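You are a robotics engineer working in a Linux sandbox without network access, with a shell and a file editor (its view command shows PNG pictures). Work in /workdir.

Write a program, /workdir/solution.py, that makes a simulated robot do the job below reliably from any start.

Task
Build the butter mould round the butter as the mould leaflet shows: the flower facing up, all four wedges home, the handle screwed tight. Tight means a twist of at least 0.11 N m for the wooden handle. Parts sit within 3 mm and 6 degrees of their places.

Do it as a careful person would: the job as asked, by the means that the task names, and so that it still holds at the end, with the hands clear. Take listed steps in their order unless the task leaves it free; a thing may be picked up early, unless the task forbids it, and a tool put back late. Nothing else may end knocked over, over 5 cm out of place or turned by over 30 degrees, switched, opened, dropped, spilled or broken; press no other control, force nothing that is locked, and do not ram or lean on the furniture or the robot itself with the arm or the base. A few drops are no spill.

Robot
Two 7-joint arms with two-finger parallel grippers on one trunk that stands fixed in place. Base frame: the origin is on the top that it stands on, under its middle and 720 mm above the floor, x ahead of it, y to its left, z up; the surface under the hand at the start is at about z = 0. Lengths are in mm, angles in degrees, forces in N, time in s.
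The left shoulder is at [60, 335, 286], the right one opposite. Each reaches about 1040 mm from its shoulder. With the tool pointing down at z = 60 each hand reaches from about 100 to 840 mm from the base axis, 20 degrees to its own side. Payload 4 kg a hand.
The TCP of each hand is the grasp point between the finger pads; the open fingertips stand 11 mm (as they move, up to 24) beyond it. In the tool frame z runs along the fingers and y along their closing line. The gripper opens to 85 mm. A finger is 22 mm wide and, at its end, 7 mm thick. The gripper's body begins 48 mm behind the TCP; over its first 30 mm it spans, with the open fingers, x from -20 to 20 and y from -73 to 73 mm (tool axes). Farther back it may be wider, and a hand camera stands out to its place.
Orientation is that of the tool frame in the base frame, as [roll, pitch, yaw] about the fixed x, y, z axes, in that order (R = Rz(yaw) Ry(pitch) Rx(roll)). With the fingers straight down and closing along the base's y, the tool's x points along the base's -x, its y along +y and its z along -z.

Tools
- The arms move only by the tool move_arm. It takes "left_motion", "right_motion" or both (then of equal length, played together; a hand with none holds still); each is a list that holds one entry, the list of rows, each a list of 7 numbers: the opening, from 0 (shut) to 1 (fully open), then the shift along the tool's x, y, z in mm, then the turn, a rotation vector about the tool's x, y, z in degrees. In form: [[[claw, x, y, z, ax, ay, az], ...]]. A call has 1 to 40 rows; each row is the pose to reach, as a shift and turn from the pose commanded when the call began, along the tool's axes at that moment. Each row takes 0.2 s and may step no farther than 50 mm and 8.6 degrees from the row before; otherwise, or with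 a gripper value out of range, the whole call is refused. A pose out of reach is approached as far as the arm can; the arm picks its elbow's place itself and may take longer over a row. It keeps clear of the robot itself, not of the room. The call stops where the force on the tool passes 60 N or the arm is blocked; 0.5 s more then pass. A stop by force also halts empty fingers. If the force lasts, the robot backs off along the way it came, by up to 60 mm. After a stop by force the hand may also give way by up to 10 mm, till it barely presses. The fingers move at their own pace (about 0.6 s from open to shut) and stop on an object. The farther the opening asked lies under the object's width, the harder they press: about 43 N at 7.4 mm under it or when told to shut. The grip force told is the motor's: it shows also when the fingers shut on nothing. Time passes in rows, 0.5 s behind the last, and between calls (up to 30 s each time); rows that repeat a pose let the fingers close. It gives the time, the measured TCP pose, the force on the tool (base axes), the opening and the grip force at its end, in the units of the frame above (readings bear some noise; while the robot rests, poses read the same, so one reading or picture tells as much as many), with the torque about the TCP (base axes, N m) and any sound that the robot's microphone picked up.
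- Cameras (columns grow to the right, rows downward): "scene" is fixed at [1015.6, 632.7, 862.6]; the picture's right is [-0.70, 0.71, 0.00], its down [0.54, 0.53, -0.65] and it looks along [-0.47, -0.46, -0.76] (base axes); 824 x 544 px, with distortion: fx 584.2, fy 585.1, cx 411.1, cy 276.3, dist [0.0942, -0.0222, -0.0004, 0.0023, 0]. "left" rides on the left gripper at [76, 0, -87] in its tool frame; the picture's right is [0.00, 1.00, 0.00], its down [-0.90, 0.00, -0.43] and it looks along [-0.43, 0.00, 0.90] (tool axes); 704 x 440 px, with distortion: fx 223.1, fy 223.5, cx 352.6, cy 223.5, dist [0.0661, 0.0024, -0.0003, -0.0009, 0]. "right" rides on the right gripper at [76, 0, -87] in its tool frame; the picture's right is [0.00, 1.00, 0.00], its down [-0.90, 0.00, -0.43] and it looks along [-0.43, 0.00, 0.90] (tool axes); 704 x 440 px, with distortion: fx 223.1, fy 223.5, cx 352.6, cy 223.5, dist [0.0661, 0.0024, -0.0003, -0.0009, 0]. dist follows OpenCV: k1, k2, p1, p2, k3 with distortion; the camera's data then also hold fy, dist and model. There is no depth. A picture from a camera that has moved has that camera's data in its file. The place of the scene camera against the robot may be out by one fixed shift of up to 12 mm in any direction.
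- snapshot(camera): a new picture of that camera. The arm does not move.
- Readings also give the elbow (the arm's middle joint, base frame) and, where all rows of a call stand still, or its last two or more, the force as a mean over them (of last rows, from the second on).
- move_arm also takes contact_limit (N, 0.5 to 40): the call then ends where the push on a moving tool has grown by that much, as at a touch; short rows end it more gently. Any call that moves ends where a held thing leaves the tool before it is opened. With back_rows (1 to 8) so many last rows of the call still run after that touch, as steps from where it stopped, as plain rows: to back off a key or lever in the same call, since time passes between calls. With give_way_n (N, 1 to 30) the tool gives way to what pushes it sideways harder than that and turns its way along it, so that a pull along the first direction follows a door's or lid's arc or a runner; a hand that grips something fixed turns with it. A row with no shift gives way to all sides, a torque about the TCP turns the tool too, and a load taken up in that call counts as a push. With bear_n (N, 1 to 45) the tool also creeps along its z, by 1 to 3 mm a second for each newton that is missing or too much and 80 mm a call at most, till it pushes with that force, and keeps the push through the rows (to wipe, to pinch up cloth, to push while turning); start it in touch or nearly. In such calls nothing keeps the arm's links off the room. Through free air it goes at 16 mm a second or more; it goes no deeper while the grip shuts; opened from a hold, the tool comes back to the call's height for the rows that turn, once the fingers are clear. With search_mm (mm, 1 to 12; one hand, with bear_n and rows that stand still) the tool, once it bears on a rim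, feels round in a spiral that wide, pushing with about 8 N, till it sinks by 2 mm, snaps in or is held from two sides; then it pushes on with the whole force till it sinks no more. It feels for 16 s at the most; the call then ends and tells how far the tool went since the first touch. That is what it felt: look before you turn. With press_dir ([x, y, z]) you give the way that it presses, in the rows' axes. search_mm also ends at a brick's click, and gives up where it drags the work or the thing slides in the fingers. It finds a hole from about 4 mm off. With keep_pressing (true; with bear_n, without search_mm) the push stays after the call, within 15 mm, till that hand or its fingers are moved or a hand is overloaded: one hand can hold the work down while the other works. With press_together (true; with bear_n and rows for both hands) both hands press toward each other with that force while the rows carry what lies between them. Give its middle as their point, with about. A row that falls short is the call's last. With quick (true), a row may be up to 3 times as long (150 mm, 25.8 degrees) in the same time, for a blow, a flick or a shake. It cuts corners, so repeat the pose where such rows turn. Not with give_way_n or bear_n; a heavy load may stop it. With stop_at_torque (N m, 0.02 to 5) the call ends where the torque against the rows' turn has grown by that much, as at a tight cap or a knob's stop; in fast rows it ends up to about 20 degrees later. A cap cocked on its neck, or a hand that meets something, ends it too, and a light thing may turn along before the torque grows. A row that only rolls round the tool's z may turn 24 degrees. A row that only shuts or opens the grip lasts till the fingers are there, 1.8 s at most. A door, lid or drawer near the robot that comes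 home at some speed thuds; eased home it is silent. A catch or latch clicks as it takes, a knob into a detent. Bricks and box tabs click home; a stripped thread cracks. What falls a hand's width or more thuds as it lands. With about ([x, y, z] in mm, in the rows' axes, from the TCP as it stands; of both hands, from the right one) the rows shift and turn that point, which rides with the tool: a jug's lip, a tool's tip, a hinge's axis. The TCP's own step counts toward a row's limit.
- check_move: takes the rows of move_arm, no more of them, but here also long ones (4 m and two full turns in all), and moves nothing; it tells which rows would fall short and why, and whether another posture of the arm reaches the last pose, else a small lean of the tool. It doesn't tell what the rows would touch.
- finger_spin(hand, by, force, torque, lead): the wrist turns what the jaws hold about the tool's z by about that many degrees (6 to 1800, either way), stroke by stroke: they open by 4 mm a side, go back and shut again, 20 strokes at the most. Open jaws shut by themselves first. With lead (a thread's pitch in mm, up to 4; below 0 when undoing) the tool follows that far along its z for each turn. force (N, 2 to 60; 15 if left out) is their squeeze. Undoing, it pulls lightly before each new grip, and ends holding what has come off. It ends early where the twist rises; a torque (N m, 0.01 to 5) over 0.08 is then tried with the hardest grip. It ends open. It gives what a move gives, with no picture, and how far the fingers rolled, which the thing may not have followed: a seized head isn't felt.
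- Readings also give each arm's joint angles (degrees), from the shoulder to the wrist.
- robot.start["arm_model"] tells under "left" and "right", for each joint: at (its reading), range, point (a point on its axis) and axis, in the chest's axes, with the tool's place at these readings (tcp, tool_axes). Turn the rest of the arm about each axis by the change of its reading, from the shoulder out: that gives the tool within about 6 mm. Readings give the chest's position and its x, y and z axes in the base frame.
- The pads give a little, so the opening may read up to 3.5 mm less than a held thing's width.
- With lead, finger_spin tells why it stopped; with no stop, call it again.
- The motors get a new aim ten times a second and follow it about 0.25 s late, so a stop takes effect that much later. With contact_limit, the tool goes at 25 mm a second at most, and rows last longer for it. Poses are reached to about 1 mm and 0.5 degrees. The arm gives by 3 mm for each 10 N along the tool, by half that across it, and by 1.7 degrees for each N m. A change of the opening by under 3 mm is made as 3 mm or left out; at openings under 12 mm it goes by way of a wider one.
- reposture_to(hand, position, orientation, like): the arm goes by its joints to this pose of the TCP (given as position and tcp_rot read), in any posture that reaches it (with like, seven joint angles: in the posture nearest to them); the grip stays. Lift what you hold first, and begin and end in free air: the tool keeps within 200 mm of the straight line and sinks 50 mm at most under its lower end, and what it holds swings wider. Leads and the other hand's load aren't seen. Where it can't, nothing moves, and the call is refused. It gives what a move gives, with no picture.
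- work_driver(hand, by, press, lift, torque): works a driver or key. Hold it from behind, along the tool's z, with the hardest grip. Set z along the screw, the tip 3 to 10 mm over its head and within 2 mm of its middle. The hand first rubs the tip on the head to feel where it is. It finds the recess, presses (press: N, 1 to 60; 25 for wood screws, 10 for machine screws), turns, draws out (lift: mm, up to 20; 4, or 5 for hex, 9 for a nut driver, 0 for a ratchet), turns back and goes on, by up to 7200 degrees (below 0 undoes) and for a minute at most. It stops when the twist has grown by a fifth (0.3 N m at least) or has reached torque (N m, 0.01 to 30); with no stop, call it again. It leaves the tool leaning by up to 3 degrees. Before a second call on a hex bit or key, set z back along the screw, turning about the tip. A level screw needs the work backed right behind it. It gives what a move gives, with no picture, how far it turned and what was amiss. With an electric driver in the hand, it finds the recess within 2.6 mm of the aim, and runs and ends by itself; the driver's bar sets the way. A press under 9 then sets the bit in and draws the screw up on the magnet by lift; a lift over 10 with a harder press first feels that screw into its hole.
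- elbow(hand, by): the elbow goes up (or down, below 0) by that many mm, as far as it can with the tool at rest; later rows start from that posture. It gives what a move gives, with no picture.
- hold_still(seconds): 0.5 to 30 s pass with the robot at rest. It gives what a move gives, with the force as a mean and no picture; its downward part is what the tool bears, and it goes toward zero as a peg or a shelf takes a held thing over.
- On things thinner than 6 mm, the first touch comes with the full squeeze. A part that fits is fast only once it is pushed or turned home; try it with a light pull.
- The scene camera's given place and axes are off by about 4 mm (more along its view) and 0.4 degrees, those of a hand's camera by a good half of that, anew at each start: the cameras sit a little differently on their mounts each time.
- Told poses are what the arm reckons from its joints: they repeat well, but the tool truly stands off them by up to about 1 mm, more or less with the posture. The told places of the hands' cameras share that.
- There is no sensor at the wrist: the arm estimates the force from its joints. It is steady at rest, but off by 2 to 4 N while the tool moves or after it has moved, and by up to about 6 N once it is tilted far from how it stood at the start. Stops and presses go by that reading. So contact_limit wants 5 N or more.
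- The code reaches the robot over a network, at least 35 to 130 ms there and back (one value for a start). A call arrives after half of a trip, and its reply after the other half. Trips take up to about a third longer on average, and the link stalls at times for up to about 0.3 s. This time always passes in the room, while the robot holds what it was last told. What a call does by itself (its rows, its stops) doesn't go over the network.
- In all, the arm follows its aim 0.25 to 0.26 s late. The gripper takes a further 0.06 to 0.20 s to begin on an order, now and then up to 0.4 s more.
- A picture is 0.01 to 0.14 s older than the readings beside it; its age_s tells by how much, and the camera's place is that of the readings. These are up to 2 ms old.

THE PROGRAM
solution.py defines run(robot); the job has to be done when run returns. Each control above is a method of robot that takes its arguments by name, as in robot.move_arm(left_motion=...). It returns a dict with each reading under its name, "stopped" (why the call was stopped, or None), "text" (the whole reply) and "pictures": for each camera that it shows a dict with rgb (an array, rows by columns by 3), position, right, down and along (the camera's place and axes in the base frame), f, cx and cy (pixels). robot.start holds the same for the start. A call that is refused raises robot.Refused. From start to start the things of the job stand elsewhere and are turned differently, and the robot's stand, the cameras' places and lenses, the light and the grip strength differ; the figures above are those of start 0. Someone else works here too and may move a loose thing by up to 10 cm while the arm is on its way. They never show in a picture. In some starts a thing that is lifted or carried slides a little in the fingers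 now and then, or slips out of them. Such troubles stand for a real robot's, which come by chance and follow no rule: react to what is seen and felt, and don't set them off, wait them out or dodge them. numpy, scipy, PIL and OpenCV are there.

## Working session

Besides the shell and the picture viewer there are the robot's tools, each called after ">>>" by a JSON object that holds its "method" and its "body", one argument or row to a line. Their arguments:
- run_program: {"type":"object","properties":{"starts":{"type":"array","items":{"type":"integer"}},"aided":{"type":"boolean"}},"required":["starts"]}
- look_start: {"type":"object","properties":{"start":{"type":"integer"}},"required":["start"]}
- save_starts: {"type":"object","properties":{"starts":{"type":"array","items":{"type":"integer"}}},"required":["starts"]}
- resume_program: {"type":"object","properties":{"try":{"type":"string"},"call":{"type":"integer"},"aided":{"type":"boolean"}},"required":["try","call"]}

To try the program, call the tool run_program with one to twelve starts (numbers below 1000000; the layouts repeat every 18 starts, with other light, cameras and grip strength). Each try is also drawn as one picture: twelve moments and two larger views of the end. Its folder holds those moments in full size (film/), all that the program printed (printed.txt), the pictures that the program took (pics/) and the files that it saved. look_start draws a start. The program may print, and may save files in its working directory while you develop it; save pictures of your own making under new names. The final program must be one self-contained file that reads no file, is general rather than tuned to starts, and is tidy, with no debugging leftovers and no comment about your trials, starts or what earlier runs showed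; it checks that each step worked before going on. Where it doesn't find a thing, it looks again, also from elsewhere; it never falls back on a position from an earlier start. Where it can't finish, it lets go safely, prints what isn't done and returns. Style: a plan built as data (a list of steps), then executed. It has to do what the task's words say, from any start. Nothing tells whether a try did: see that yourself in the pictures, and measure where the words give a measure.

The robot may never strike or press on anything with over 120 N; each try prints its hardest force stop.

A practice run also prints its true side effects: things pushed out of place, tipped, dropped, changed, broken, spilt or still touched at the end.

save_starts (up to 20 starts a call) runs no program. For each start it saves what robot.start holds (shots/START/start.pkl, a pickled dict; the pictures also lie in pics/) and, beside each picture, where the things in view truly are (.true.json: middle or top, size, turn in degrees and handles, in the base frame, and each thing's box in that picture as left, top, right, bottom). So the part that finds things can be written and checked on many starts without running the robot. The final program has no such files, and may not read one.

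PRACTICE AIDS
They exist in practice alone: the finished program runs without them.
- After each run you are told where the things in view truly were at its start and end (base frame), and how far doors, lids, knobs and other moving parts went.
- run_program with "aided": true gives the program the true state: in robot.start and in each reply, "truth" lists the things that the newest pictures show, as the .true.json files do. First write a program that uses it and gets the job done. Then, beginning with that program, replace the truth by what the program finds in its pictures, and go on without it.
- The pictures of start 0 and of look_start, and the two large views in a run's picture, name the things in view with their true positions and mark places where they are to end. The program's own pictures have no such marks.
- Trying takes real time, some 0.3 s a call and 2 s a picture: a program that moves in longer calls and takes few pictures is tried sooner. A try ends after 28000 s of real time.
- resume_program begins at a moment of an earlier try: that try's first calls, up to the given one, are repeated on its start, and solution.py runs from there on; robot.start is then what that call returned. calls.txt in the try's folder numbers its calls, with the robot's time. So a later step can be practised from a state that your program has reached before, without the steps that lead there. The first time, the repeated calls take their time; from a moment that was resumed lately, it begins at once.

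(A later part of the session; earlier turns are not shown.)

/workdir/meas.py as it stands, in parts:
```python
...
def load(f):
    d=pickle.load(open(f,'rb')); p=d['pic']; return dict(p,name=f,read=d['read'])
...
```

```bash
cd /workdir && cat parts/d_bench.py parts/e_grips.py
```

```text
# ---------------------------------------------------------------- what stands where

WORK_AREA = ((200, 760), (-260, 760))
HANDY_SPOT = (490, 530)

# How far a thing may be off a pose found for it, along and about upright axes.
FLAT = (4, 4, 0.001, 0.001, 0.001, 4)
STANDING = (4, 4, 0.5, 0.1, 0.1, 4)
LEANING = (4, 4, 3, 6, 6, 6)
SHOVE = (13, 13, 0, 0, 0, 12)

# Postures as roll, pitch and yaw; the yaw lays the axis of the next quarter turn toward upright along x.
UPRIGHT, ON_END, ON_FACE, ON_EDGE = (0, 0, 0), (0, -90, 90), (90, 0, 0), (90, 0, 90)
LYING = (0, 86, 90)
TILTS = [tilt for tilt in itertools.product((-26, -13, 0, 13, 26), repeat=2) if any(tilt)]


@dataclass
class Habit:
    """What is known of a kind of thing before looking."""
    number: int = 1
    levels: tuple = (0,)                        # heights at which it is laid out
    fallen: dict = field(default_factory=dict)  # other postures, with their quarter turns from upright
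    posture: tuple = UPRIGHT                    # as it is laid out
    sure: float = 0.48                          # the share of its edges that must be met
    spread: tuple = STANDING
    scan: tuple = (6, 6, 0, 0, 0, 8)             # how far a first guess may be off
    turns: tuple = (0,)
    yaws: float = 90

    @property
    def postures(self):
        return {UPRIGHT: 0, **self.fallen}


HABITS = {
    "base": Habit(spread=FLAT),
    "end": Habit(2, (10,), {ON_FACE: 1, (180, 0, 0): 2}),
    "side": Habit(2, (10,), {ON_END: 1, ON_EDGE: 2}),
    "butter": Habit(1, (10,), {ON_END: 1, ON_EDGE: 2}),
    "plate": Habit(1, (0, 10), {ON_END: 1, ON_EDGE: 2, (180, 0, 90): 2}, spread=LEANING),
    "lid": Habit(1, (10,), {ON_END: 1, ON_FACE: 1, (130, 0, 0): 2, (180, 31, 90): 2}),
    "wedge": Habit(4, (12,), {ON_END: 1, ON_FACE: 1}, sure=0.3, scan=(5, 5, 0, 0, 0, 30)),
    "handle": Habit(1, (0, 10), {LYING: 1}, LYING, sure=0.45, spread=LEANING, turns=(0, 180)),
    "board": Habit(sure=0.35, spread=FLAT),
    "rack": Habit(sure=0.35, spread=FLAT, turns=(0, 180)),
    "leaflet": Habit(sure=0.3, spread=FLAT, scan=(3, 40, 0, 0, 0, 1), yaws=30),
}
LOADS = {"board": ("end", "side"), "rack": ("butter",)}
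NESTING = [{"wedge", "rack"}, {"wedge", "end"}, {"end", "base"}, {"side", "end"}, {"handle", "lid"}]
LOCKED_BY = {"end": "side", "plate": "butter", "butter": "side", "side": "wedge", "lid": "handle"}


@dataclass(eq=False)
class Thing:
    kind: str
    pose: np.ndarray
    seated: object = None       # the step that has fitted it

    @property
    def shape(self):
        return SHAPES[self.kind]

    @property
    def habit(self):
        return HABITS[self.kind]

    @property
    def middle(self):
        return carry(self.pose, self.shape.middle)

    @property
    def posture(self):
        def folded(up):
            return np.r_[abs(up[:2]), up[2]]
        return min(self.habit.postures, key=lambda turn: norm(folded(frame(0, 0, 0, *turn)[2, :3]) - folded(self.pose[2, :3])))

    def move_to(self, pose):
        """Takes this pose; that of the round handle is rolled about its axis so that its y lies level."""
        if self.kind == "handle":
            axis = pose[:3, 2]
            level = unit(np.cross(UP, axis) if abs(axis[2]) < 0.9 else np.cross(axis, [1, 0, 0]))
            pose = pose.copy()
            pose[:3, :2] = np.c_[np.cross(level, axis), level]
        self.pose = pose


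def around(point, reach):
    return [(c - reach, c + reach) for c in point[:2]]


def nearest_views(views, point):
    return sorted(views, key=lambda view: norm(view.camera[:3, 3] - point))[:4]


def gap(shape, pose, other, place):
    """About how far two shapes are apart; below 0 they overlap."""
    there = inv(place) @ pose
    rough = other.distance(carry(there, shape.middle[None]))[0] - shape.radius
    if rough > 40:
        return rough
    return min(other.distance(carry(there, shape.points)).min(),
               shape.distance(carry(inv(there), other.points)).min())


def levelled(shape, pose):
    """The tilt of a pose, and the pose turned about the shape's middle until one of its axes stands upright."""
    axis = pose[:3, abs(pose[2, :3]).argmax()]
    axis = axis * np.sign(axis[2])
    tilt, middle = angle_between(axis, UP), carry(pose, shape.middle)
    return tilt, from_change(np.r_[middle, tilt * unit(np.cross(axis, UP))]) @ frame(*-middle) @ pose


class Bench:
    """The things on the table, as far as they have been seen."""

    def __init__(self):
        self.things, self.table_colour = [], None
        self.lost = [Thing(kind, frame()) for kind, habit in HABITS.items() for _ in range(habit.number)]

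    def of_kind(self, *kinds):
        return [thing for thing in self.things if thing.kind in kinds]

    def solids(self, *left_out):
        return [(thing.shape, thing.pose) for thing in self.things if thing not in left_out]

    def clearance(self, shape, pose, *left_out):
        return min([gap(shape, pose, *solid) for solid in self.solids(*left_out)], default=np.inf)

    def ground(self, places, *left_out):
        """The height of the highest surface at each of these places."""
        starts, heights = np.c_[places[:, :2], np.full(len(places), 300.0)], np.zeros(len(places))
        for shape, pose in self.solids(*left_out):
            share = shape.entry(carry(inv(pose), starts), np.tile(-300 * pose[2, :3], (len(starts), 1)))
            heights = np.maximum(heights, 300 * (1 - share))
        return heights

    def place(self, thing, pose):
        """Notes where a thing is; the fitted parts go with the base."""
        if thing.kind == "base":
            for part in self.things:
                if part.seated:
                    part.pose = pose @ inv(thing.pose) @ part.pose
        thing.move_to(pose)
        if thing in self.lost:
            self.lost.remove(thing)
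            self.things.append(thing)

    def lose(self, thing):
        if thing in self.things:
            self.things.remove(thing)
            self.lost.append(thing)
            thing.seated = None

    def is_locked(self, thing):
        """Whether a fitted part is hidden or held in its place by a later one."""
        return thing.seated and any(other.seated for other in self.of_kind(LOCKED_BY.get(thing.kind)))

    def refit(self, thing, views, scan=None):
        """The best fit of a thing to these views, from where it is thought to be; a wrong colour lowers its quality."""
        shape, others, spread = thing.shape, self.solids(thing), thing.habit.spread
        if levelled(shape, thing.pose)[0] < 0.5 and spread != LEANING or spread == FLAT:
            found = fit(shape, thing.pose, spread, views, others, scan=scan)
        else:
            found = fit(shape, thing.pose, LEANING, views, others, scan=scan)
            tilt, level = levelled(shape, found.pose)
            if tilt < 3.5 and thing.posture != LYING:
                flat = fit(shape, level, STANDING, views, others)
                found = flat if flat.quality > found.quality - 0.04 else found
        found.quality *= min(1, 0.5 + 2 * colour_match(shape, found.pose, views, self.table_colour))
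        return found

    def guesses(self, chart, kind, rests, hints=(), scans=()):
        """The likeliest fits of a thing that rests in one of these ways, or lies near one of the hints."""
        shape, habit = SHAPES[kind], HABITS[kind]
        yaws = np.arange(-habit.yaws, habit.yaws, min(12, np.degrees(2 * chart.cell / shape.radius)))
        sectors = list(itertools.product(rests, np.array_split(yaws, 4 if kind == "wedge" else 1)))
        peaks = [peak for sector in sectors for peak in chart.candidates(*sector, max(5, 80 // len(sectors)))]
        screened = []
        for pose in [*hints, *(pose for _, pose in sorted(peaks, key=lambda peak: -peak[0])[:200])]:
            views = nearest_views(chart.views, carry(pose, shape.middle))
            for limits in (habit.scan, *scans):
                pivot = upright_pivot(shape, pose)
                merit, moved = sweep(shape, pose, pivot, limits, views, ())
                pose = moved @ inv(pivot) @ pose
            screened.append((merit, Thing(kind, pose), views))
        best = sorted(screened[len(hints):], key=lambda entry: -entry[0])[:8 + 5 * habit.number + len(rests) // 8]
        return [(kind, self.refit(thing, views)) for _, thing, views in screened[:len(hints)] + best]

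    def has_room_for(self, thing):
        for other in self.things:
            if {thing.kind, other.kind} not in NESTING and (
                    gap(thing.shape, thing.pose, other.shape, other.pose) < -3
                    or other.kind == thing.kind and norm(other.middle - thing.middle) < 9):
                return False
        return carry(thing.pose, thing.shape.corners)[:, 2].min() > -4

    def admit(self, guesses, bar=0.0):
        """Takes good guesses for lost things, those that explain the most edges first."""
        for kind, found in sorted(guesses, key=lambda guess: -guess[1].count * (guess[1].quality - HABITS[guess[0]].sure)):
            thing = next((thing for thing in self.lost if thing.kind == kind), None)
            if thing and found.quality > thing.habit.sure + bar and self.has_room_for(Thing(kind, found.pose)):
                self.place(thing, found.pose)
                trace("found", thing, found)

    def lost_kinds(self):
        return list(dict.fromkeys(thing.kind for thing in self.lost))

    def take_stock(self, views):
        """Searches for all that is missing as it is laid out: everywhere, and then round what stands on each board."""
        def search(kinds, area):
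            guesses = []
            for kind in (kind for kind in self.lost_kinds() if kind in kinds):
                shape, habit = SHAPES[kind], HABITS[kind]
                rests = [frame(z=level, yaw=turn) @ resting(shape, *habit.posture) for level in habit.levels for turn in habit.turns]
                guesses += self.guesses(Map(shape, views, area, self.table_colour), kind, rests)
            self.admit(guesses)

        parts = HABITS.keys() - LOADS.keys()
        search(parts, WORK_AREA)
        for board, load in LOADS.items():
            for kinds, reach in ((parts, 130), ([board], 38)):
                if places := [thing.middle for thing in self.of_kind(*load)]:
                    search(kinds, around((np.min(places, 0) + np.max(places, 0)) / 2, reach))

    def hunt(self, views, area, hints, tilts=TILTS):
        """Searches an area for the lost things in every posture: lying level at first, and then leaning on something."""
        grid = np.array(list(itertools.product(*(np.arange(low, high, 5.0) for low, high in area))))
        heights, cells = np.unique((self.ground(grid, *self.of_kind("leaflet")) / 5).round() * 5, return_counts=True)
        levels, guesses = {0, 10, *heights[cells > 25]}, []
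        charts = {kind: Map(SHAPES[kind], views, area, self.table_colour) for kind in self.lost_kinds()}
        for leans, bar in (([(0, 0)], 0.17), (tilts, 0.0)):
            for kind in self.lost_kinds():
                shape, habit = SHAPES[kind], HABITS[kind]
                if habit.fallen and leans:
                    rests = [frame(z=level, yaw=turn) @ resting(shape, *posture, frame(0, 0, 0, *lean))
                             for posture in habit.postures for turn in ((0, 180) if posture[1] or posture[0] % 180 else (0,))
                             for level in levels for lean in leans]
                    guesses += self.guesses(charts[kind], kind, rests, hints.get(kind, ()), ((0, 0, 7, 7, 7, 0), (3, 3, 0, 0, 0, 3)))
                elif bar:
                    guesses += self.guesses(charts[kind], kind, [frame(yaw=turn) @ resting(shape) for turn in habit.turns])
            self.admit(guesses, bar)

    def review(self, views, area):
        """Checks the things in an area against new views; returns whether any of them has gone."""
        gone = False
        for thing in sorted(self.things, key=lambda thing: thing.kind != "base"):
            if all(low < c < high for c, (low, high) in zip(thing.middle, area)) and not self.is_locked(thing):
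                close = nearest_views(views, thing.middle)
                found = unless_beaten(self.refit(thing, close), self.refit(thing, close, SHOVE), 0.15)
                trace("review", thing, found)
                if found.quality > thing.habit.sure:
                    if not thing.seated or norm(carry(found.pose, thing.shape.middle) - thing.middle) > 3:
                        thing.seated = None
                        self.place(thing, found.pose)
                elif found.quality < 0.7 * thing.habit.sure and found.count > 25:
                    self.lose(thing)
                    gone = True
        return gone

    def free_holes(self, wedge, rest):
        """A wedge stands only in a hole of the rail."""
        for rack, hole, yaw in itertools.product(self.of_kind("rack"), RAIL_HOLES[::-1], range(0, 360, 30)):
            place = carry(rack.pose, np.array([*hole, 12]))
            pose = frame(*place, yaw=yaw) @ rest
            if self.clearance(wedge.shape, pose, wedge, rack) > 15:
                yield pose

    def free_places(self, thing, rest):
        """Poses in which a thing could rest this way on a level surface with room round it, the handiest first."""
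        if thing.kind == "wedge" and rest[2, 2] > 0.9:
            yield from self.free_holes(thing, rest)
            return
        places = itertools.product(range(380, 661, 35), range(-100, 701, 35))
        places = sorted(places, key=lambda place: 0.5 * norm(place - thing.middle[:2]) + norm(np.subtract(place, HANDY_SPOT)))
        for room, place, yaw in itertools.product((33, 12), places, (0, 180, 90, 270)):
            pose = frame(*place, yaw=yaw + bearing(place - SHOULDER[:2])) @ rest
            footing = np.vstack([carry(pose, thing.shape.corners), pose[:3, 3]])
            under = self.ground(footing + 6 * unit(footing - footing.mean(0)), thing)
            if under.max() < min(13, under.min() + 2) and self.clearance(thing.shape, raised(pose, under[0] + room + 2), thing) > room:
                yield raised(pose, under[0])


# ---------------------------------------------------------------- choosing a grip

@dataclass
class Grip:
    """The fingertips' pose on a part, the part's width there, and how much wider the fingers come."""
    tips: np.ndarray
    width: float
    room: float = 14

    @property
    def tool(self):
        return self.tips @ frame(z=-fingertip(self.width))

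    @property
    def opening(self):
        return min(self.width + self.room, FULL_OPENING)


# The grips by which upright parts are fitted, and how far they may be shifted along the part.
USUAL_GRIPS = {
    "end": (Grip(downward(0, 0, 39), 16, 26), ()),
    "side": (Grip(downward(0, 0, 35), 16, 26), (20, -20)),
    "plate": (Grip(downward(0, 0, 3), 54, 22), (12, -12, 22, -22)),
    "butter": (Grip(downward(0, 0, 8), 52, 22), ()),
    "wedge": (Grip(downward(0, 0, 52), 16, 16), ()),
    "lid": (Grip(downward(0, 0, 16), 26, 24), ()),
    "handle": (Grip(downward(0, 0, 22), 35.5, 24), ()),
}
SIDE_TOP_GRIP = Grip(downward(0, 0, 56.5), 16)


def across(axes, z, half_x, half_y, half_z):
    """Pairs of a block's faces, each as a pose with its y through them, and the block's half sizes in that pose."""
    pairs = {"x": (frame(z=z, yaw=90), (half_y, half_x, half_z)), "y": (frame(z=z), (half_x, half_y, half_z)),
             "z": (frame(z=z, roll=90), (half_x, half_z, half_y))}
    return [pairs[axis] for axis in axes]


# The faces by which a part can be held when it lies otherwise.
FACES = {
    "end": across("xyz", 35.5, 28, 8, 35.5),
    "side": across("yz", 32.5, 88, 8, 32.5),
    "plate": across("yz", 8, 50.8, 26.8, 8),
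    "butter": across("yz", 19, 49.7, 26, 19),
    "wedge": across("xy", 50, 4.7, 7.7, 19.7) + across("z", 35, 4.7, 7.7, 35),
    "lid": across("yz", 7.3, 50.8, 26.9, 7.3) + [(frame(z=21.5, yaw=yaw), (3, 13, 6)) for yaw in (0, 90)],
    "handle": [(frame(z=34, yaw=yaw), (3, 17.75, 4.5)) for yaw in (0, 12, -12, 24, -24, 36, -36)] + across("z", 26, 6, 6, 26),
}
PAD = box(np.arange(-9.75, 10, 1.5), (0,), np.arange(-1, -29, -1.5))     # points of a pad, 2.25 square mm each


def usual_grips(kind):
    """The usual grip and variants of it for tight places, each with its cost."""
    grip, shifts = USUAL_GRIPS[kind]
    for room, back, shift, flip in itertools.product((grip.room, 9), (0, 3, 6), (0, *shifts), (0, 180)):
        yield back + abs(shift) / 8 + 2 * (room < grip.room), Grip(grip.tips @ frame(x=shift, z=-back, yaw=flip), grip.width, room)


@functools.cache
def other_grips(kind, *ups):
    """Grips, each with its cost, that keep the gripper off the ground with these directions of the part pointing up."""
    shape, ups, grips = SHAPES[kind], unit(np.array(ups)), []
    for (faces, half), angle, flip in itertools.product(FACES[kind], range(0, 360, 4), (0, 180)):
        width, axes = 2 * half[1], (faces @ frame(pitch=angle) @ frame(yaw=flip))[:3, :3]
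        if (ups @ axes[:, 2]).max() > -0.54 or (ups @ axes[:, 0]).min() < -0.66:
            continue
        tips = carry(faces, box(*(np.linspace(-h - 10, h + 10, 9) if k != 1 else (0,) for k, h in enumerate(half))))
        gripper = (gripper_shape(round(width)).corners - UP * fingertip(width)) @ axes.T
        for up in ups:
            lack = (shape.corners @ up).min() + 1.5 - (gripper @ up).min() - tips @ up
            tips = tips + np.outer(lack.clip(0) / (axes[:, 2] @ up), axes[:, 2])
        for tip in tips[np.unique((tips / 3).round(), axis=0, return_index=True)[1]]:
            touching = (abs(carry(inv(faces), tip + PAD @ axes.T)[:, ::2]) < half[::2]).all(1)
            if touching.sum() >= 19:
                centre, pose = PAD[touching].mean(0), frame(*tip)
                pose[:3, :3] = axes
                lever = norm(carry(inv(pose), shape.middle)[::2] - centre[::2])
                cost = ((lever + 25) / np.sqrt(touching.sum()) + norm(centre + UP * 10) / 10
                        + (angle_between(-axes[:, 2], ups[-1]) / 30) ** 2 + 3 * (width > 68))
                grips += [(cost, Grip(pose, width, 20)), (cost + 1, Grip(pose, width, 8))]
    return grips


class GripPlanner:
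    """Finds how a thing can be picked up without touching others, and where it has to be put down first."""

    def __init__(self, bench, thing, seat):
        self.bench, self.thing, self.seats = bench, thing, (seat, seat @ HALF_TURN)
        self.free_places = functools.cache(lambda posture, turn: list(itertools.islice(
            bench.free_places(thing, resting(thing.shape, *posture) @ frame(yaw=turn)), 120)))

    def is_clear(self, grip, pose, margin, along=(0, 20, 50)):
        """Whether the gripper can come to the thing at this pose, and shut."""
        thing = self.thing
        if strain(pose @ grip.tool @ frame(z=-along[-1] - 20)) == np.inf:
            return False
        for back, opening in ((0, grip.width), *((back, grip.opening) for back in along)):
            gripper, tool = gripper_shape(round(opening)), pose @ grip.tool @ frame(z=-back)
            _, ys, zs = carry(tool, gripper.corners).T
            if (zs.min() < min(margin, 0.5) or ys.min() < -300 or ys.max() > 820
                    or opening > grip.width and gap(gripper, tool, thing.shape, pose) < 1
                    or self.bench.clearance(gripper, tool, thing) < margin):
                return False
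        return True

    def possible(self, options, pose, margin):
        """Those of the grips that can take the thing at this pose, the best first."""
        costs = sorted(((cost + strain(pose @ grip.tool), grip) for cost, grip in options), key=lambda entry: entry[0])
        return (grip for cost, grip in costs[:2500] if cost < np.inf and self.is_clear(grip, pose, margin))

    def carry_to(self, places, pose, margin):
        """A grip that takes the thing from its pose to one of the places, which differ only in spot and heading."""
        options = other_grips(self.thing.kind, *(tuple(p[2, :3].round(2)) for p in (pose, places[0]))) if places else ()
        for grip in itertools.islice(self.possible(options, pose, margin), 60):
            costs = [strain(place @ grip.tool) + rank / 30 for rank, place in enumerate(places)]
            for rank in np.argsort(costs):
                if costs[rank] < np.inf and self.is_clear(grip, places[rank], 1.2, (0, 30)):
                    return grip, places[rank], False

    def advance(self, pose, margin):
        """A way to take the thing from this pose to its seat, or a quarter turn nearer to upright."""
        turns, now = self.thing.habit.postures, Thing(self.thing.kind, pose).posture
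        if pose[2, 2] > 0.9:
            for grip in self.possible(usual_grips(self.thing.kind), pose, margin):
                return grip, min(self.seats, key=lambda seat: strain(seat @ grip.tool)), True
        for posture, turn in itertools.product(turns, (0, 180)):
            if turns[posture] < turns[now] and (found := self.carry_to(self.free_places(posture, turn), pose, margin)):
                return found

    def make_room(self, pose, margin):
        """A way to put the thing, lying as it does, where it can be taken further."""
        places = max((self.free_places(self.thing.posture, turn) for turn in (0, 180)),
                     key=lambda places: places[0][2, :3] @ pose[2, :3] if places else -1)
        return self.carry_to(list(itertools.islice((place for place in places if self.advance(place, 1.4)), 5)), pose, margin)

    def plan(self):
        """The grip, the pose that the thing is to get, and whether that is its seat."""
        for margin, way in itertools.product((1.4, 0.3, -1.5), (self.advance, self.make_room)):
            if found := way(self.thing.pose, margin):
                trace("grip", self.thing, margin, self.thing.pose @ found[0].tool, found[0].opening, found[1], found[1] @ found[0].tool)
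                return found
        raise Setback(f"the {self.thing.kind} cannot be gripped where it lies", self.thing)
```

```bash
cd /workdir && python3 - <<'E'
import json,collections,numpy as np
d=json.load(open('runs/025_start11/d.json'))
by=collections.defaultdict(list)
for e in d:
    by[(e[0],e[2])].append(e)
for k in sorted(by):
    if k[0]=='a':
        print(k, collections.Counter(round(e[4][0],1) for e in by[k]))
for a in (50.4,50.6):
    print(a)
    for e in sorted(by[('b',a)],key=lambda e:e[1]): print('  %.1f'%e[1],e[3][:2],e[4])
E
```

```text
('a', 49.05378519437056) Counter({48.8: 1})
('a', 49.09905053353426) Counter({48.8: 1})
('a', 49.16047995376199) Counter({48.8: 1})
('a', 49.16749725969217) Counter({49.5: 1})
('a', 49.21243301883856) Counter({49.5: 1})
('a', 49.28775624606982) Counter({49.5: 1})
('a', 49.288895451480684) Counter({49.5: 1})
('a', 49.309751954717825) Counter({49.5: 1})
('a', 49.34148503234952) Counter({49.5: 1})
('a', 49.34623949339824) Counter({49.5: 1})
('a', 49.347815397553674) Counter({49.5: 1})
('a', 49.38944805507726) Counter({49.5: 1})
('a', 49.3947423593804) Counter({49.5: 1})
('a', 49.39736190333974) Counter({49.5: 1})
('a', 49.51358538080295) Counter({49.5: 1})
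('a', 49.55038856380384) Counter({49.5: 1})
('a', 49.59593668790506) Counter({49.5: 1})
('a', 49.61824221634467) Counter({49.5: 1})
('a', 49.6509919689336) Counter({49.5: 1})
('a', 49.67015954388687) Counter({49.5: 1})
('a', 49.6880634086645) Counter({49.5: 1})
('a', 49.72721501122555) Counter({49.5: 1})
('a', 49.73505896237137) Counter({49.5: 1})
('a', 49.74891550185142) Counter({49.5: 1})
('a', 49.75702332418129) Counter({49.5: 1})
('a', 49.76100821064579) Counter({49.5: 1})
('a', 49.761997970553026) Counter({49.5: 1})
('a', 49.766960737128784) Counter({49.5: 1})
('a', 49.78614935465398) Counter({49.5: 1})
('a', 49.88735860921574) Counter({49.5: 1})
('a', 49.892046909008364) Counter({49.5: 1})
('a', 49.901158956463796) Counter({49.5: 1})
('a', 49.92172529845438) Counter({49.5: 1})
('a', 49.955883282050436) Counter({49.5: 1})
('a', 49.984018123096845) Counter({49.5: 1})
('a', 49.98927611180192) Counter({49.5: 1})
('a', 49.993293817759934) Counter({49.5: 1})
('a', 50.00270537980225) Counter({49.5: 1})
('a', 50.004809320643034) Counter({49.5: 1})
('a', 50.06467368025915) Counter({50.8: 1})
('a', 50.116737477635084) Counter({50.8: 1})
('a', 50.12461133657524) Counter({50.8: 1})
('a', 50.172300254215195) Counter({50.8: 1})
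('a', 50.21445776940153) Counter({50.8: 1})
('a', 50.21499175219754) Counter({50.8: 1})
('a', 50.227023199572535) Counter({50.8: 1})
('a', 50.25224904889306) Counter({50.8: 1})
('a', 50.2679089924366) Counter({50.8: 1})
('a', 50.2758161322286) Counter({50.8: 1})
('a', 50.27740051967798) Counter({50.8: 1})
('a', 50.28763951073336) Counter({50.8: 1})
('a', 50.292281177061895) Counter({50.8: 1})
('a', 50.3154767454326) Counter({50.8: 1})
('a', 50.320907891518864) Counter({50.8: 1})
('a', 50.353444129962455) Counter({50.8: 1})
('a', 50.354005657282414) Counter({50.8: 1})
('a', 50.35584857688187) Counter({50.8: 1})
('a', 50.39222141362495) Counter({50.8: 1})
('a', 50.401018586219976) Counter({50.8: 1})
('a', 50.423793373994485) Counter({50.8: 1})
('a', 50.42636157346759) Counter({50.8: 1})
('a', 50.50169770296765) Counter({50.8: 1})
('a', 50.52847937455374) Counter({50.8: 1})
('a', 50.55008427181915) Counter({50.8: 1})
('a', 50.55406207934819) Counter({50.8: 1})
('a', 50.55881894387037) Counter({50.8: 1})
('a', 50.5688164713437) Counter({50.8: 1})
('a', 50.57315507821897) Counter({50.8: 1})
('a', 50.6086652006746) Counter({50.8: 1})
('a', 50.61917060460546) Counter({50.8: 1})
('a', 50.649293390784955) Counter({50.8: 1})
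('a', 50.65127426936245) Counter({50.8: 1})
('a', 50.663118622698676) Counter({50.8: 1})
('a', 50.68478482889134) Counter({50.8: 1})
('a', 50.71258107841474) Counter({50.8: 1})
('a', 50.74798758385102) Counter({50.8: 1})
('a', 50.75320665726952) Counter({50.8: 1})
('a', 50.77330997799259) Counter({50.8: 1})
('a', 50.80572027120111) Counter({50.8: 1})
('a', 50.80657137244493) Counter({50.8: 1})
('a', 50.82783407500783) Counter({50.8: 1})
('a', 50.84226877825079) Counter({50.8: 1})
('a', 50.86186916363679) Counter({50.8: 1})
('a', 50.86442085071712) Counter({50.8: 1})
('a', 50.86816308672011) Counter({50.8: 1})
('a', 50.873942027974394) Counter({50.8: 1})
('a', 50.883216713516084) Counter({50.8: 1})
('a', 50.893549156391664) Counter({50.8: 1})
('a', 50.91874947535643) Counter({50.8: 1})
('a', 50.96283904123692) Counter({50.8: 1})
('a', 50.963780335861415) Counter({50.8: 1})
('a', 50.98046189470573) Counter({50.8: 1})
('a', 50.981829513742305) Counter({50.8: 1})
('a', 50.98745873436506) Counter({50.8: 1})
('a', 51.01369723884857) Counter({50.8: 1})
('a', 51.01985933361917) Counter({50.8: 1})
('a', 51.0264040326353) Counter({50.8: 1})
('a', 51.08243821299357) Counter({51.5: 1})
('a', 51.101796305616844) Counter({50.8: 1})
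('a', 51.127425985863574) Counter({51.5: 1})
('a', 51.14778771911151) Counter({51.5: 1})
('a', 51.15310275198249) Counter({51.5: 1})
('a', 51.20752392343886) Counter({51.5: 1})
('a', 51.21506322424757) Counter({51.5: 1})
('a', 51.234396994239475) Counter({51.5: 1})
('a', 51.27221189975676) Counter({51.5: 1})
('a', 51.27521042014411) Counter({51.5: 1})
('a', 51.28164967642321) Counter({51.5: 1})
('a', 51.30400877206682) Counter({51.5: 1})
('a', 51.314009187660176) Counter({51.5: 1})
('a', 51.3252697044334) Counter({51.5: 1})
('a', 51.39134932356071) Counter({51.5: 1})
('a', 51.400197042412145) Counter({51.5: 1})
('a', 51.411734487456776) Counter({51.5: 1})
('a', 51.418737518578276) Counter({51.5: 1})
('a', 51.42449126124117) Counter({51.5: 1})
('a', 51.440780002076245) Counter({51.5: 1})
('a', 51.46223967786018) Counter({51.5: 1})
('a', 51.46896470534311) Counter({51.5: 1})
('a', 51.48577764333614) Counter({51.5: 1})
50.4
  55.1 [55.5, 0.0] [50.8, 1.0, 1.1, False]
  55.4 [55.5, 0.0] [50.0, 3.8, 1.1, False]
  55.5 [55.2, 0.1] [50.8, 1.7, 1.1, False]
  55.6 [55.5, 0.1] [50.0, 4.1, 1.1, False]
  55.8 [56.0, 0.0] [49.5, 5.0, 1.3, False]
  56.0 [55.5, 0.1] [50.0, 3.9, 1.3, False]
  56.2 [56.0, 0.1] [50.0, 4.5, 1.1, False]
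  56.8 [56.8, 0.1] [50.0, 4.0, 1.2, False]
  56.9 [56.8, 0.1] [50.0, 3.7, 1.3, False]
  58.0 [58.8, 0.1] [49.5, 4.8, 1.1, False]
  58.1 [58.8, 0.0] [50.0, 3.8, 1.4, False]
  58.1 [58.8, 0.2] [50.0, 3.9, 1.1, False]
  58.1 [58.8, 0.0] [50.0, 3.9, 1.3, False]
  58.4 [58.8, 0.1] [50.0, 4.0, 1.2, False]
  58.6 [58.8, 0.1] [50.0, 4.2, 1.1, False]
  58.9 [58.8, 0.0] [50.0, 3.4, 1.3, False]
  62.1 [62.8, 0.0] [49.5, 4.1, 1.3, False]
  62.1 [62.8, 0.1] [50.0, 3.7, 1.1, False]
  74.2 [74.8, 0.1] [50.0, 4.9, 1.5, False]
  74.2 [74.8, 0.1] [50.0, 4.6, 1.5, False]
  74.5 [74.8, 0.0] [51.2, 0.9, 1.2, False]
  74.8 [74.8, 0.0] [50.0, 4.1, 1.5, False]
  74.8 [74.8, 0.0] [50.0, 4.1, 1.5, False]
  74.8 [74.8, 0.0] [49.5, 4.1, 1.3, False]
50.6
  55.2 [55.2, 0.0] [51.5, 0.2, 1.1, False]
  55.3 [56.0, 0.1] [51.2, 1.2, 1.1, False]
  55.6 [55.2, 0.0] [50.8, 1.5, 1.1, False]
  56.0 [56.0, 0.1] [51.5, 0.4, 1.1, False]
  56.9 [56.8, 0.1] [51.2, 1.3, 1.1, False]
  57.0 [56.8, 0.1] [51.2, 1.0, 1.1, False]
  58.0 [58.5, 0.1] [50.0, 4.1, 1.2, False]
  58.4 [58.5, 0.0] [50.8, 2.2, 1.1, False]
  58.7 [58.8, 0.1] [51.2, 1.3, 1.1, False]
  58.7 [59.2, 0.1] [50.8, 2.0, 1.2, False]
  58.9 [59.5, 0.1] [50.8, 1.3, 1.1, False]
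  62.0 [62.5, 0.0] [50.8, 1.8, 1.1, False]
  62.1 [62.0, 0.0] [51.2, 1.3, 1.1, False]
  62.2 [62.8, 0.1] [51.2, 1.4, 1.0, False]
  62.3 [62.5, 0.1] [51.5, 0.8, 1.0, False]
  62.6 [62.8, 0.0] [51.2, 1.4, 1.2, False]
  62.6 [62.5, 0.1] [50.8, 1.8, 1.3, False]
  62.9 [63.2, 0.0] [51.5, 1.0, 1.1, False]
  74.2 [74.0, 0.1] [51.5, 0.5, 1.1, False]
  74.5 [75.2, 0.1] [51.5, 1.0, 1.3, False]
  74.5 [74.8, 0.1] [51.2, 1.4, 1.1, False]
  74.5 [74.5, 0.1] [50.8, 1.5, 1.3, False]
  74.8 [75.2, 0.1] [51.2, 0.9, 1.3, False]
  74.9 [74.8, 0.1] [51.2, 0.7, 1.1, False]
```

```bash
cd /workdir && ls runs | tail -12; cat solution.py | head -60; for r in 022 023 024; do echo == $r; cat runs/${r}_start*/printed.txt | head -70 | cut -c1-200; done
```

```text
019_start6
019_start7
019_start8
020_start6
021_start10
021_start11
021_start12
021_start9
022_start11
023_start11
024_start11
025_start11
import json, random
def run(robot):
    T=[0]; D=[]
    def op(*mms, z=0):
        r = robot.move_arm(left_motion=[[[mm/85,0,0,z,0,0,0] for mm in mms]])
        dt=r['t']-T[0]; T[0]=r['t']
        return r['left_gripper_width'], r['left_grasp_force'], round(dt,1), bool(r['stopped'])
    random.seed(1); dented=False
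    for t in (51.6, 51.3, 51.0, 50.8, 50.6, 50.4):
        for k in range(24):
            s=random.choice((55,56,58,62,74))+random.random()
            a=op(s); b=op(t); D.append(('b',s,t,a,b))
            if b[1]>7 or b[3]: dented=True; break
        if dented: break
    op(70); op(70, z=-45)
    for k in range(120):
        s=random.choice((54,55,56,58,62,74))+random.random(); t=49+2.5*random.random()
        a=op(s); b=op(t); D.append(('a',s,t,a,b))
    json.dump(D,open('d.json','w'))
== 022
49.7:50.5/0.0!@173.5 49.7:50.5/0.0@174.6 74:74.5/0.1@175.9
49.7:50.5/0.0@177.1 49.7:50.5/0.0@178.3 74:74.5/0.1@179.3
49.7:50.5/0.1@180.4 49.7:50.5/0.0@181.5 74:74.5/0.0@182.7
49.7:50.5/0.1@183.8 49.7:50.5/0.1@184.9 74:74.5/0.1@186.1
49.7:50.5/0.0@187.4 49.7:50.5/0.1@188.5 74:74.5/0.0@189.7
49.7:50.5/0.1@190.8 49.7:50.5/0.1@191.9 74:74.5/0.0@193.1
== 023
57:56.8/0.1 [3.3, 1.1, 1.9] 53.5:54.0/0.1 [1.7, 1.5, 1.9]
50.3:50.0/4.0 [2.4, 0.2, -0.1] 50.3:50.0/4.4 [2.5, 0.0, -0.1] 57:56.8/0.1 [2.2, 0.4, -0.3] 53.5:53.5/0.0 [2.2, 0.4, -0.4]
49.7:50.5/2.6 [2.2, 0.5, -0.1] 49.7:50.5/2.5 [2.3, 0.5, -0.1] 57:57.5/0.1 [2.2, 0.4, -0.3] 52.900000000000006:53.5/0.1 [2.2, 0.4, -0.4]
49.7:50.5/2.4 [2.3, 0.4, -0.2] 49.7:50.5/2.8 [2.3, 0.4, -0.2] 57:57.2/0.0 [2.1, 0.4, -0.4] 52.900000000000006:53.2/0.0 [2.1, 0.4, -0.3]
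49.2:50.8/1.7 [1.9, -0.1, -0.5] 49.2:49.2/0.2! [1.9, -0.1, -0.6] 57:57.2/0.0 [1.9, -0.1, -0.6] 52.400000000000006:52.5/0.1 [1.9, -0.1, -0.6]
48.7:49.2/0.1 [1.9, -0.1, -0.6] 48.7:49.2/0.1 [1.9, -0.1, -0.6] 57:57.2/0.0 [1.9, -0.1, -0.6] 51.900000000000006:52.5/0.1 [2.0, -0.1, -0.6]
48.2:48.5/0.1 [2.0, -0.1, -0.6] 48.2:48.5/0.0 [1.9, -0.1, -0.6] 57:57.2/0.0 [2.0, -0.1, -0.6] 51.400000000000006:51.2/0.1 [2.0, -0.1, -0.6]
47.7:47.5/0.4 [2.0, -0.1, -0.5] 47.7:47.5/0.9 [2.0, 0.0, -0.5] 57:57.5/0.1 [1.9, -0.1, -0.6] 50.900000000000006:51.5/0.1 [1.9, -0.1, -0.6]
47.2:47.5/1.3 [1.9, -0.1, -0.5] 47.2:47.5/0.6 [2.0, 0.0, -0.5] 57:56.8/0.0 [1.9, -0.1, -0.6] 50.400000000000006:50.8/0.0 [3.4, 1.7, -0.7]
46.7:47.2/1.7 [3.4, 1.7, -0.7] 46.7:47.2/1.0 [3.3, 1.6, -0.7] 57:57.2/0.1 [3.3, 1.6, -0.7] 49.900000000000006:50.0/0.1 [3.4, 1.7, -0.8]
== 024
50.4 54.0s>50.0/4.7 54.8>50.0/4.2 54.8>49.5/4.1 55.5>49.5/4.2 55.5>50.0/4.5 55.5>50.0/3.5 56.8>50.0/3.9 56.8>50.0/3.6 57.5>50.0/4.2 57.5>50.0/4.3 57.5>50.0/4.1 58.8>50.0/4.8 58.8>50.0/4.1 60.0>50.0/4.
50.1 54.0>50.5/2.5 54.5>49.5/4.4 54.8>48.0/26.7 55.2>50.0 56.0>50.0 56.0>50.0 56.0>50.0 57.2>50.0 57.2>50.0 58.0>50.0 58.0>50.0 58.0>50.0 59.2>50.0 59.2>50.0
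air 50.4 54.0>50.0 54.0>50.0 55.2>50.0 55.2>50.0 56.0>50.0 56.0>50.0 56.0>50.0 57.2>50.0 57.2>50.0 58.0>50.0 58.0>50.0 58.0>50.0 59.2>50.0 59.2>50.0
air 50.1 54.0>50.0 54.0>50.0 55.2>50.0 55.2>50.0 56.0>50.0 56.0>50.0 56.0>50.0 57.2>50.0 57.2>50.0 58.0>50.0 58.0>50.0 58.0>50.0 59.2>50.0 59.2>50.0
0.5 60.0 50.0 50.0 50.0 50.0 50.0; 1 60.0 50.0 50.0 50.0 50.0 50.0; 1.3 60.0 50.0 50.0 50.0 50.0 50.0; 1.6 60.0 50.0 50.0 50.0 50.0 50.0; 2 60.0 50.0 47.2 47.2 47.2 47.2; 2.5 60.0 50.0 47.2 47.2 47.2 
```

```bash
cd /workdir && for r in runs/018_* runs/019_* runs/021_*; do echo $r; awk '/=== step 3/,/=== step 4/' $r/log.txt | grep -E "^#" | grep -v look | sed -E 's/(#[0-9]+) t=([0-9.]+) ([a-z]+) ([0-9]+).* w=([0-9.]+) g=([0-9.]+).*/\1 \3\4 w\5 g\6/' | awk '{w=substr($3,2); if (w<60 && w>20) printf "%s %s %s; ", $2,$3,$4} END {print ""}' | cut -c1-420; done
```

```text
runs/018_start0
move1 w50.5 g2.4; move2 w50.5 g2.1; move4 w50.5 g2.1; move20 w50.5 g2.3; move7 w50.5 g2.1; move22 w50.5 g2.1; 
runs/018_start2
move1 w50.8 g2.6; move2 w50.8 g2.1; move4 w50.4 g2.1; move20 w50.4 g1.8; move7 w50.4 g2.0; move22 w50.4 g2.4; 
runs/018_start3
move1 w50.8 g2.0; move2 w50.8 g2.0; move1 w57.5 g0.0; move1 w50.5 g2.5; move2 w50.5 g2.5; move4 w50.5 g2.2; move20 w50.5 g2.1; move7 w50.5 g1.6; move22 w50.5 g2.4; 
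runs/018_start4
move1 w49.9 g3.6; move2 w49.9 g4.5; move4 w49.9 g3.4; move19 w49.9 g4.1; move7 w49.9 g3.7; move22 w49.9 g4.4; 
runs/019_start5
move1 w50.4 g2.9; move2 w50.4 g2.4; move4 w50.4 g2.4; move20 w50.4 g2.3; move7 w50.4 g2.4; move24 w50.4 g1.8; 
runs/019_start6
move1 w50.6 g2.7; move2 w50.6 g1.9; move1 w58.2 g0.0; move1 w50.6 g2.5; move2 w50.6 g3.5; move4 w50.6 g2.8; move20 w50.6 g2.5; move7 w50.6 g2.8; move22 w50.6 g3.0; 
runs/019_start7
move1 w49.6 g4.0; move2 w49.6 g4.3; move4 w49.6 g4.5; move20 w48.3 g0.1; move1 w48.3 g0.1; move2 w48.3 g0.0; move1 w48.3 g0.0; move5 w48.3 g0.1; move1 w49.6 g4.9; move2 w49.6 g4.8; move4 w49.6 g4.4; move16 w49.6 g5.0; move6 w49.6 g4.0; move22 w49.6 g4.4; 
runs/019_start8
move1 w50.0 g4.3; move2 w50.0 g4.0; move4 w50.0 g3.5; move20 w50.0 g4.0; move7 w50.0 g3.8; move22 w50.0 g4.0; 
runs/021_start10
move1 w49.6 g4.8; move2 w49.6 g4.8; move4 w49.6 g4.6; move20 w49.6 g4.5; move5 w49.6 g4.1; move22 w49.6 g4.1; 
runs/021_start11
move1 w50.5 g0.0; move2 w50.5 g0.0; move1 w58.5 g0.0; move1 w49.2 g0.0; move2 w49.2 g0.0; move1 w58.5 g0.1; move1 w48.5 g0.0; move2 w48.5 g0.1; move1 w58.5 g0.0; move1 w48.5 g0.1; move2 w48.5 g0.1; move1 w58.5 g0.0; move1 w47.5 g0.3; move2 w47.5 g1.3; move1 w58.8 g0.0; move1 w48.0 g0.3; move2 w48.0 g0.3; move1 w58.0 g0.1; move1 w58.0 g0.1; move2 w58.0 g0.1; move1 w58.0 g0.0; move5 w58.0 g0.0; move1 w50.0 g0.0; move2 
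runs/021_start12
move1 w50.8 g2.2; move2 w50.8 g2.5; move4 w50.8 g2.0; move20 w50.5 g2.4; move4 w50.5 g2.3; move6 w50.5 g2.5; move22 w50.5 g2.2; 
runs/021_start9
move1 w50.9 g1.7; move2 w50.9 g1.4; move1 w58.8 g0.0; move1 w50.4 g2.4; move2 w50.4 g2.8; move4 w50.4 g1.8; move20 w50.4 g1.9; move7 w50.4 g2.3; move23 w50.4 g2.3; 
```

```bash
cd /workdir && cat > exp_butter.py <<'E'
import json, random, math
def run(robot):
    D=[]; cur=[0.0,0.0]
    def op(mm, y=0, yaw=0, n=1):
        r = robot.move_arm(left_motion=[[[mm/85,0,y,0,0,0,yaw]]*n])
        return r['left_gripper_width'], r['left_grasp_force'], bool(r['stopped'])
    random.seed(SEED)
    for k in range(N):
        s=random.choice((61,74))+random.random()-0.5
        a=op(s)
        y,yaw=random.uniform(-1,1),random.uniform(-1.2,1.2)
        op(s,y-cur[0],yaw-cur[1]); cur=[y,yaw]
        t=ASK[k%len(ASK)]
        b=op(t); c=op(b[0]) if b[1]<7 else b
        D.append((s,t,y,yaw,a,b,c))
        json.dump(D,open('d.json','w'))
        if max(b[1],c[1])>7 or b[2] or c[2] or (c[1]<0.3 and c[0]<50.9): print('dent',k,D[-1]); break
E
(echo "SEED=2; N=200; ASK=(50.4,)"; cat exp_butter.py) > solution.py
```

```text
(no output)
```

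>>> {"method": "resume_program", "body": {
  "try": "021_start11",
  "call": 85
}}

```text
start 11: the program ran to its end; ended at 185 s after 12 calls; force stops 0; side effects: mould butter broken; picture: runs/026_start11/film.png
truly, at the start (base frame, mm): mould end middle [484.0, -54.0, 46.0], turned 168.0 degrees; mould side middle [601.0, -80.0, 43.0], turned 78.0 degrees; mould end middle [425.0, -41.0, 46.0], turned 168.0 degrees; mould side middle [542.0, -67.0, 43.0], turned 78.0 degrees; locking wedge middle [605.0, 399.0, 47.0], turned 91.0 degrees; locking wedge middle [605.0, 445.0, 47.0], turned 91.0 degrees; locking wedge middle [604.0, 491.0, 47.0], turned 91.0 degrees; locking wedge middle [603.0, 537.0, 47.0], turned 91.0 degrees; flower plate middle [672.0, 229.0, 8.0], turned -134.0 degrees; cold butter block middle [507.0, 466.0, 29.0], turned -179.0 degrees; mould lid middle [506.0, 551.0, 32.0], turned -179.0 degrees; wooden handle middle [689.0, 378.0, 17.0], turned 61.0 degrees; butter board middle [499.0, 466.0, 21.0], turned 91.0 degrees; mould base middle [500.0, 200.0, 15.0], turned 90.0 degrees; mould leaflet middle [245.0, 224.0, 133.0], turned 89.0 degrees; mould wall board middle [518.0, -62.0, 5.0], turned 78.0 degrees
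truly, at the end (base frame, mm): mould end middle [500.0, 140.0, 60.0], turned -90.0 degrees; mould side middle [601.0, -80.0, 43.0], turned 78.0 degrees; mould end middle [500.0, 260.0, 60.0], turned -90.0 degrees; mould side middle [542.0, -67.0, 43.0], turned 78.0 degrees; locking wedge middle [605.0, 399.0, 47.0], turned 91.0 degrees; locking wedge middle [605.0, 445.0, 47.0], turned 91.0 degrees; locking wedge middle [604.0, 491.0, 47.0], turned 91.0 degrees; locking wedge middle [603.0, 537.0, 47.0], turned 91.0 degrees; flower plate middle [500.0, 199.0, 38.0], turned 90.0 degrees; cold butter block middle [508.0, 466.0, 29.0], turned -179.0 degrees; mould lid middle [506.0, 551.0, 32.0], turned -179.0 degrees; wooden handle middle [689.0, 378.0, 17.0], turned 61.0 degrees; butter board middle [499.0, 466.0, 21.0], turned 91.0 degrees; mould base middle [500.0, 200.0, 15.0], turned 90.0 degrees; mould leaflet middle [245.0, 224.0, 133.0], turned 89.0 degrees
dent 2 (61.49971879594527, 50.4, 0.2769426762093874, 0.7288066635670436, (62.0, 0.1, False), (50.8, 0.1, True), (50.8, 0.0, False))
```

```bash
cd /workdir && cat > solution.py <<'E'
import numpy as np
def run(robot):
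    def op(*mms, z=0):
        r = robot.move_arm(left_motion=[[[mm/85,0,0,z,0,0,0] for mm in mms]])
        return r
    op(74, z=-45)
    f=open('out.txt','w')
    for name,seq in [('ramp.5',np.arange(55,50,-.5)),('ramp.5b',np.arange(55,51,-.5)),('ramp.5c',np.arange(55,52,-.5)),('ramp.5d',np.arange(55,53,-.5)),
                     ('ramp1',np.arange(55,49.5,-1)),('hold+1',[52]*8+[51]*3),('hold+.5',[52]*8+[51.5]*3+[51]*3+[50.5]*3),('two',[52,51]),('three',[52,51,50]),('four',[53,52,51,50]),
                     ('hold+2',[52]*8+[50]*3),('back',[47,50]),('back2',[52]*6+[55,51])]:
        out=[]
        for k in range(4):
            op(62); r=op(*map(float,seq)); out.append(r['left_gripper_width'])
        print(name, seq[-1], out, file=f)
    print(r['text'][:600], file=f)
E
```

```text
(no output)
```

>>> {"method": "resume_program", "body": {
  "try": "021_start11",
  "call": 85
}}

```text
start 11: the program ran to its end; ended at 360 s after 105 calls; force stops 0; side effects: none; picture: runs/027_start11/film.png
truly, at the start (base frame, mm): mould end middle [484.0, -54.0, 46.0], turned 168.0 degrees; mould side middle [601.0, -80.0, 43.0], turned 78.0 degrees; mould end middle [425.0, -41.0, 46.0], turned 168.0 degrees; mould side middle [542.0, -67.0, 43.0], turned 78.0 degrees; locking wedge middle [605.0, 399.0, 47.0], turned 91.0 degrees; locking wedge middle [605.0, 445.0, 47.0], turned 91.0 degrees; locking wedge middle [604.0, 491.0, 47.0], turned 91.0 degrees; locking wedge middle [603.0, 537.0, 47.0], turned 91.0 degrees; flower plate middle [672.0, 229.0, 8.0], turned -134.0 degrees; cold butter block middle [507.0, 466.0, 29.0], turned -179.0 degrees; mould lid middle [506.0, 551.0, 32.0], turned -179.0 degrees; wooden handle middle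 [689.0, 378.0, 17.0], turned 61.0 degrees; butter board middle [499.0, 466.0, 21.0], turned 91.0 degrees; mould base middle [500.0, 200.0, 15.0], turned 90.0 degrees; mould leaflet middle [245.0, 224.0, 133.0], turned 89.0 degrees; mould wall board middle [518.0, -62.0, 5.0], turned 78.0 degrees
truly, at the end (base frame, mm): mould end middle [500.0, 140.0, 60.0], turned -90.0 degrees; mould side middle [601.0, -80.0, 43.0], turned 78.0 degrees; mould end middle [500.0, 260.0, 60.0], turned -90.0 degrees; mould side middle [542.0, -67.0, 43.0], turned 78.0 degrees; locking wedge middle [605.0, 399.0, 47.0], turned 91.0 degrees; locking wedge middle [605.0, 445.0, 47.0], turned 91.0 degrees; locking wedge middle [604.0, 491.0, 47.0], turned 91.0 degrees; locking wedge middle [603.0, 537.0, 47.0], turned 91.0 degrees; flower plate middle [500.0, 199.0, 38.0], turned 90.0 degrees; cold butter block middle [507.0, 466.0, 29.0], turned -179.0 degrees; mould lid middle [506.0, 551.0, 32.0], turned -179.0 degrees; wooden handle middle [689.0, 378.0, 17.0], turned 61.0 degrees; butter board middle [499.0, 466.0, 21.0], turned 91.0 degrees; mould base middle [500.0, 200.0, 15.0], turned 90.0 degrees; mould leaflet middle [245.0, 224.0, 133.0], turned 89.0 degrees
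```

```bash
cd /workdir && cat runs/027_start11/out.txt; cat runs/026_start11/d.json; tail -5 runs/026_start11/calls.txt | cut -c1-300
```

```text
ramp.5 50.5 [52.0, 52.0, 52.0, 52.0]
ramp.5b 51.5 [52.0, 52.0, 52.0, 52.0]
ramp.5c 52.5 [52.0, 52.0, 52.0, 52.0]
ramp.5d 53.5 [55.2, 55.2, 55.2, 55.2]
ramp1 50.0 [51.2, 51.2, 51.5, 51.5]
hold+1 51 [52.5, 52.5, 52.5, 52.5]
hold+.5 50.5 [49.5, 49.5, 49.5, 49.5]
two 51 [52.5, 52.5, 52.5, 52.5]
three 50 [49.5, 49.5, 49.5, 49.5]
four 50 [50.5, 50.5, 50.5, 50.5]
hold+2 50 [49.5, 49.5, 49.5, 49.5]
back 50 [50.5, 50.5, 50.5, 50.5]
back2 51 [50.8, 50.8, 50.8, 51.2]
t: 359.7
left_position: [506.4, 465.9, 82.2]
left_tcp_rot: [-179.8, 0.4, 0.5]
left_ft_force: [1.3, 1.6, 0.8]
left_mean force: [1.22, 1.62, 0.8]
left_wrist_torque: [-0.21, 0.13, -0.06]
left_gripper_width: 51.2
left_grasp_force: 0.0
left_joint angles: [-15.9, 37.1, 1.5, 99.8, -0.9, 43.4, 17.3]
left_elbow: [303.1, 405.1, 621.1]
right_position: [450.2, -420.3, 299.8]
right_tcp_rot: [180.0, 0.0, -180.0]
right_ft_force: [-0.6, 1.9, -0.1]
right_mean force: [-0.6, 1.78, -0.16]
right_wrist_torque: [-0.18, 0.02, 0.02]
right_gripper_width: 85.2
right_grasp_force: 0.0
right_joint angles: [-57.6, 25.9, -66
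[[60.591584787405075, 50.4, -0.2778850520327856, -0.7941993224149351, [60.8, 0.1, false], [50.0, 3.6, false], [50.0, 3.9, false]], [73.75158329759496, 50.4, -0.5755623786627988, -1.114237339832711, [74.0, 0.1, false], [50.0, 3.8, false], [50.0, 3.6, false]], [61.49971879594527, 50.4, 0.2769426762093874, 0.7288066635670436, [62.0, 0.1, false], [50.8, 0.1, true], [50.8, 0.0, false]]]93 180.5 s move_arm
94 181.8 s move_arm
95 182.6 s move_arm
96 184.3 s move_arm
97 185.2 s move_arm
```

```bash
cd /workdir && cat > exp_butter.py <<'E'
import json, random, math
def run(robot):
    D=[]; cur=[0.0,0.0]; T=[0]
    def op(mm, y=0, yaw=0, n=1):
        r = robot.move_arm(left_motion=[[[mm/85,0,y,0,0,0,yaw]]*n])
        dt=r['t']-T[0]; T[0]=r['t']
        return r['left_gripper_width'], r['left_grasp_force'], round(dt,1), bool(r['stopped'])
    random.seed(SEED)
    for k in range(N):
        s=random.choice((61,74))+random.random()-0.5
        y,yaw=random.uniform(-1,1),random.uniform(-1.2,1.2)
        op(s); op(s,y-cur[0],yaw-cur[1]); cur=[y,yaw]
        pre=random.uniform(*PRE)
        a=op(pre)
        t=min(pre,a[0])-1.75
        b=op(t); c=op(b[0]) if b[1]<7 else b
        D.append((s,pre,t,y,yaw,a,b,c))
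        json.dump(D,open('d.json','w'))
        if max(b[1],c[1])>7 or b[3] or c[3] or (c[1]<0.3 and c[0]<50.9): print('dent',k,D[-1]); break
E
(echo "SEED=2; N=120; PRE=(52.7,53.6)"; cat exp_butter.py) > solution.py
```

```text
(no output)
```

>>> {"method": "resume_program", "body": {
  "try": "021_start11",
  "call": 85
}}

```text
start 11: the program ran to its end; ended at 787 s after 600 calls; force stops 0; side effects: mould butter is still touched; picture: runs/028_start11/film.png
truly, at the start (base frame, mm): mould end middle [484.0, -54.0, 46.0], turned 168.0 degrees; mould side middle [601.0, -80.0, 43.0], turned 78.0 degrees; mould end middle [425.0, -41.0, 46.0], turned 168.0 degrees; mould side middle [542.0, -67.0, 43.0], turned 78.0 degrees; locking wedge middle [605.0, 399.0, 47.0], turned 91.0 degrees; locking wedge middle [605.0, 445.0, 47.0], turned 91.0 degrees; locking wedge middle [604.0, 491.0, 47.0], turned 91.0 degrees; locking wedge middle [603.0, 537.0, 47.0], turned 91.0 degrees; flower plate middle [672.0, 229.0, 8.0], turned -134.0 degrees; cold butter block middle [507.0, 466.0, 29.0], turned -179.0 degrees; mould lid middle [506.0, 551.0, 32.0], turned -179.0 degrees; wooden handle middle [689.0, 378.0, 17.0], turned 61.0 degrees; butter board middle [499.0, 466.0, 21.0], turned 91.0 degrees; mould base middle [500.0, 200.0, 15.0], turned 90.0 degrees; mould leaflet middle [245.0, 224.0, 133.0], turned 89.0 degrees; mould wall board middle [518.0, -62.0, 5.0], turned 78.0 degrees
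truly, at the end (base frame, mm): mould end middle [500.0, 140.0, 60.0], turned -90.0 degrees; mould side middle [601.0, -80.0, 43.0], turned 78.0 degrees; mould end middle [500.0, 260.0, 60.0], turned -90.0 degrees; mould side middle [542.0, -67.0, 43.0], turned 78.0 degrees; locking wedge middle [605.0, 399.0, 47.0], turned 91.0 degrees; locking wedge middle [605.0, 445.0, 47.0], turned 91.0 degrees; locking wedge middle [604.0, 491.0, 47.0], turned 91.0 degrees; locking wedge middle [603.0, 537.0, 47.0], turned 91.0 degrees; flower plate middle [500.0, 199.0, 38.0], turned 90.0 degrees; cold butter block middle [509.0, 465.0, 29.0], turned -179.0 degrees; mould lid middle [506.0, 551.0, 32.0], turned -179.0 degrees; wooden handle middle [689.0, 378.0, 17.0], turned 61.0 degrees; butter board middle [499.0, 466.0, 21.0], turned 91.0 degrees; mould base middle [500.0, 200.0, 15.0], turned 90.0 degrees; mould leaflet middle [245.0, 224.0, 133.0], turned 89.0 degrees
```

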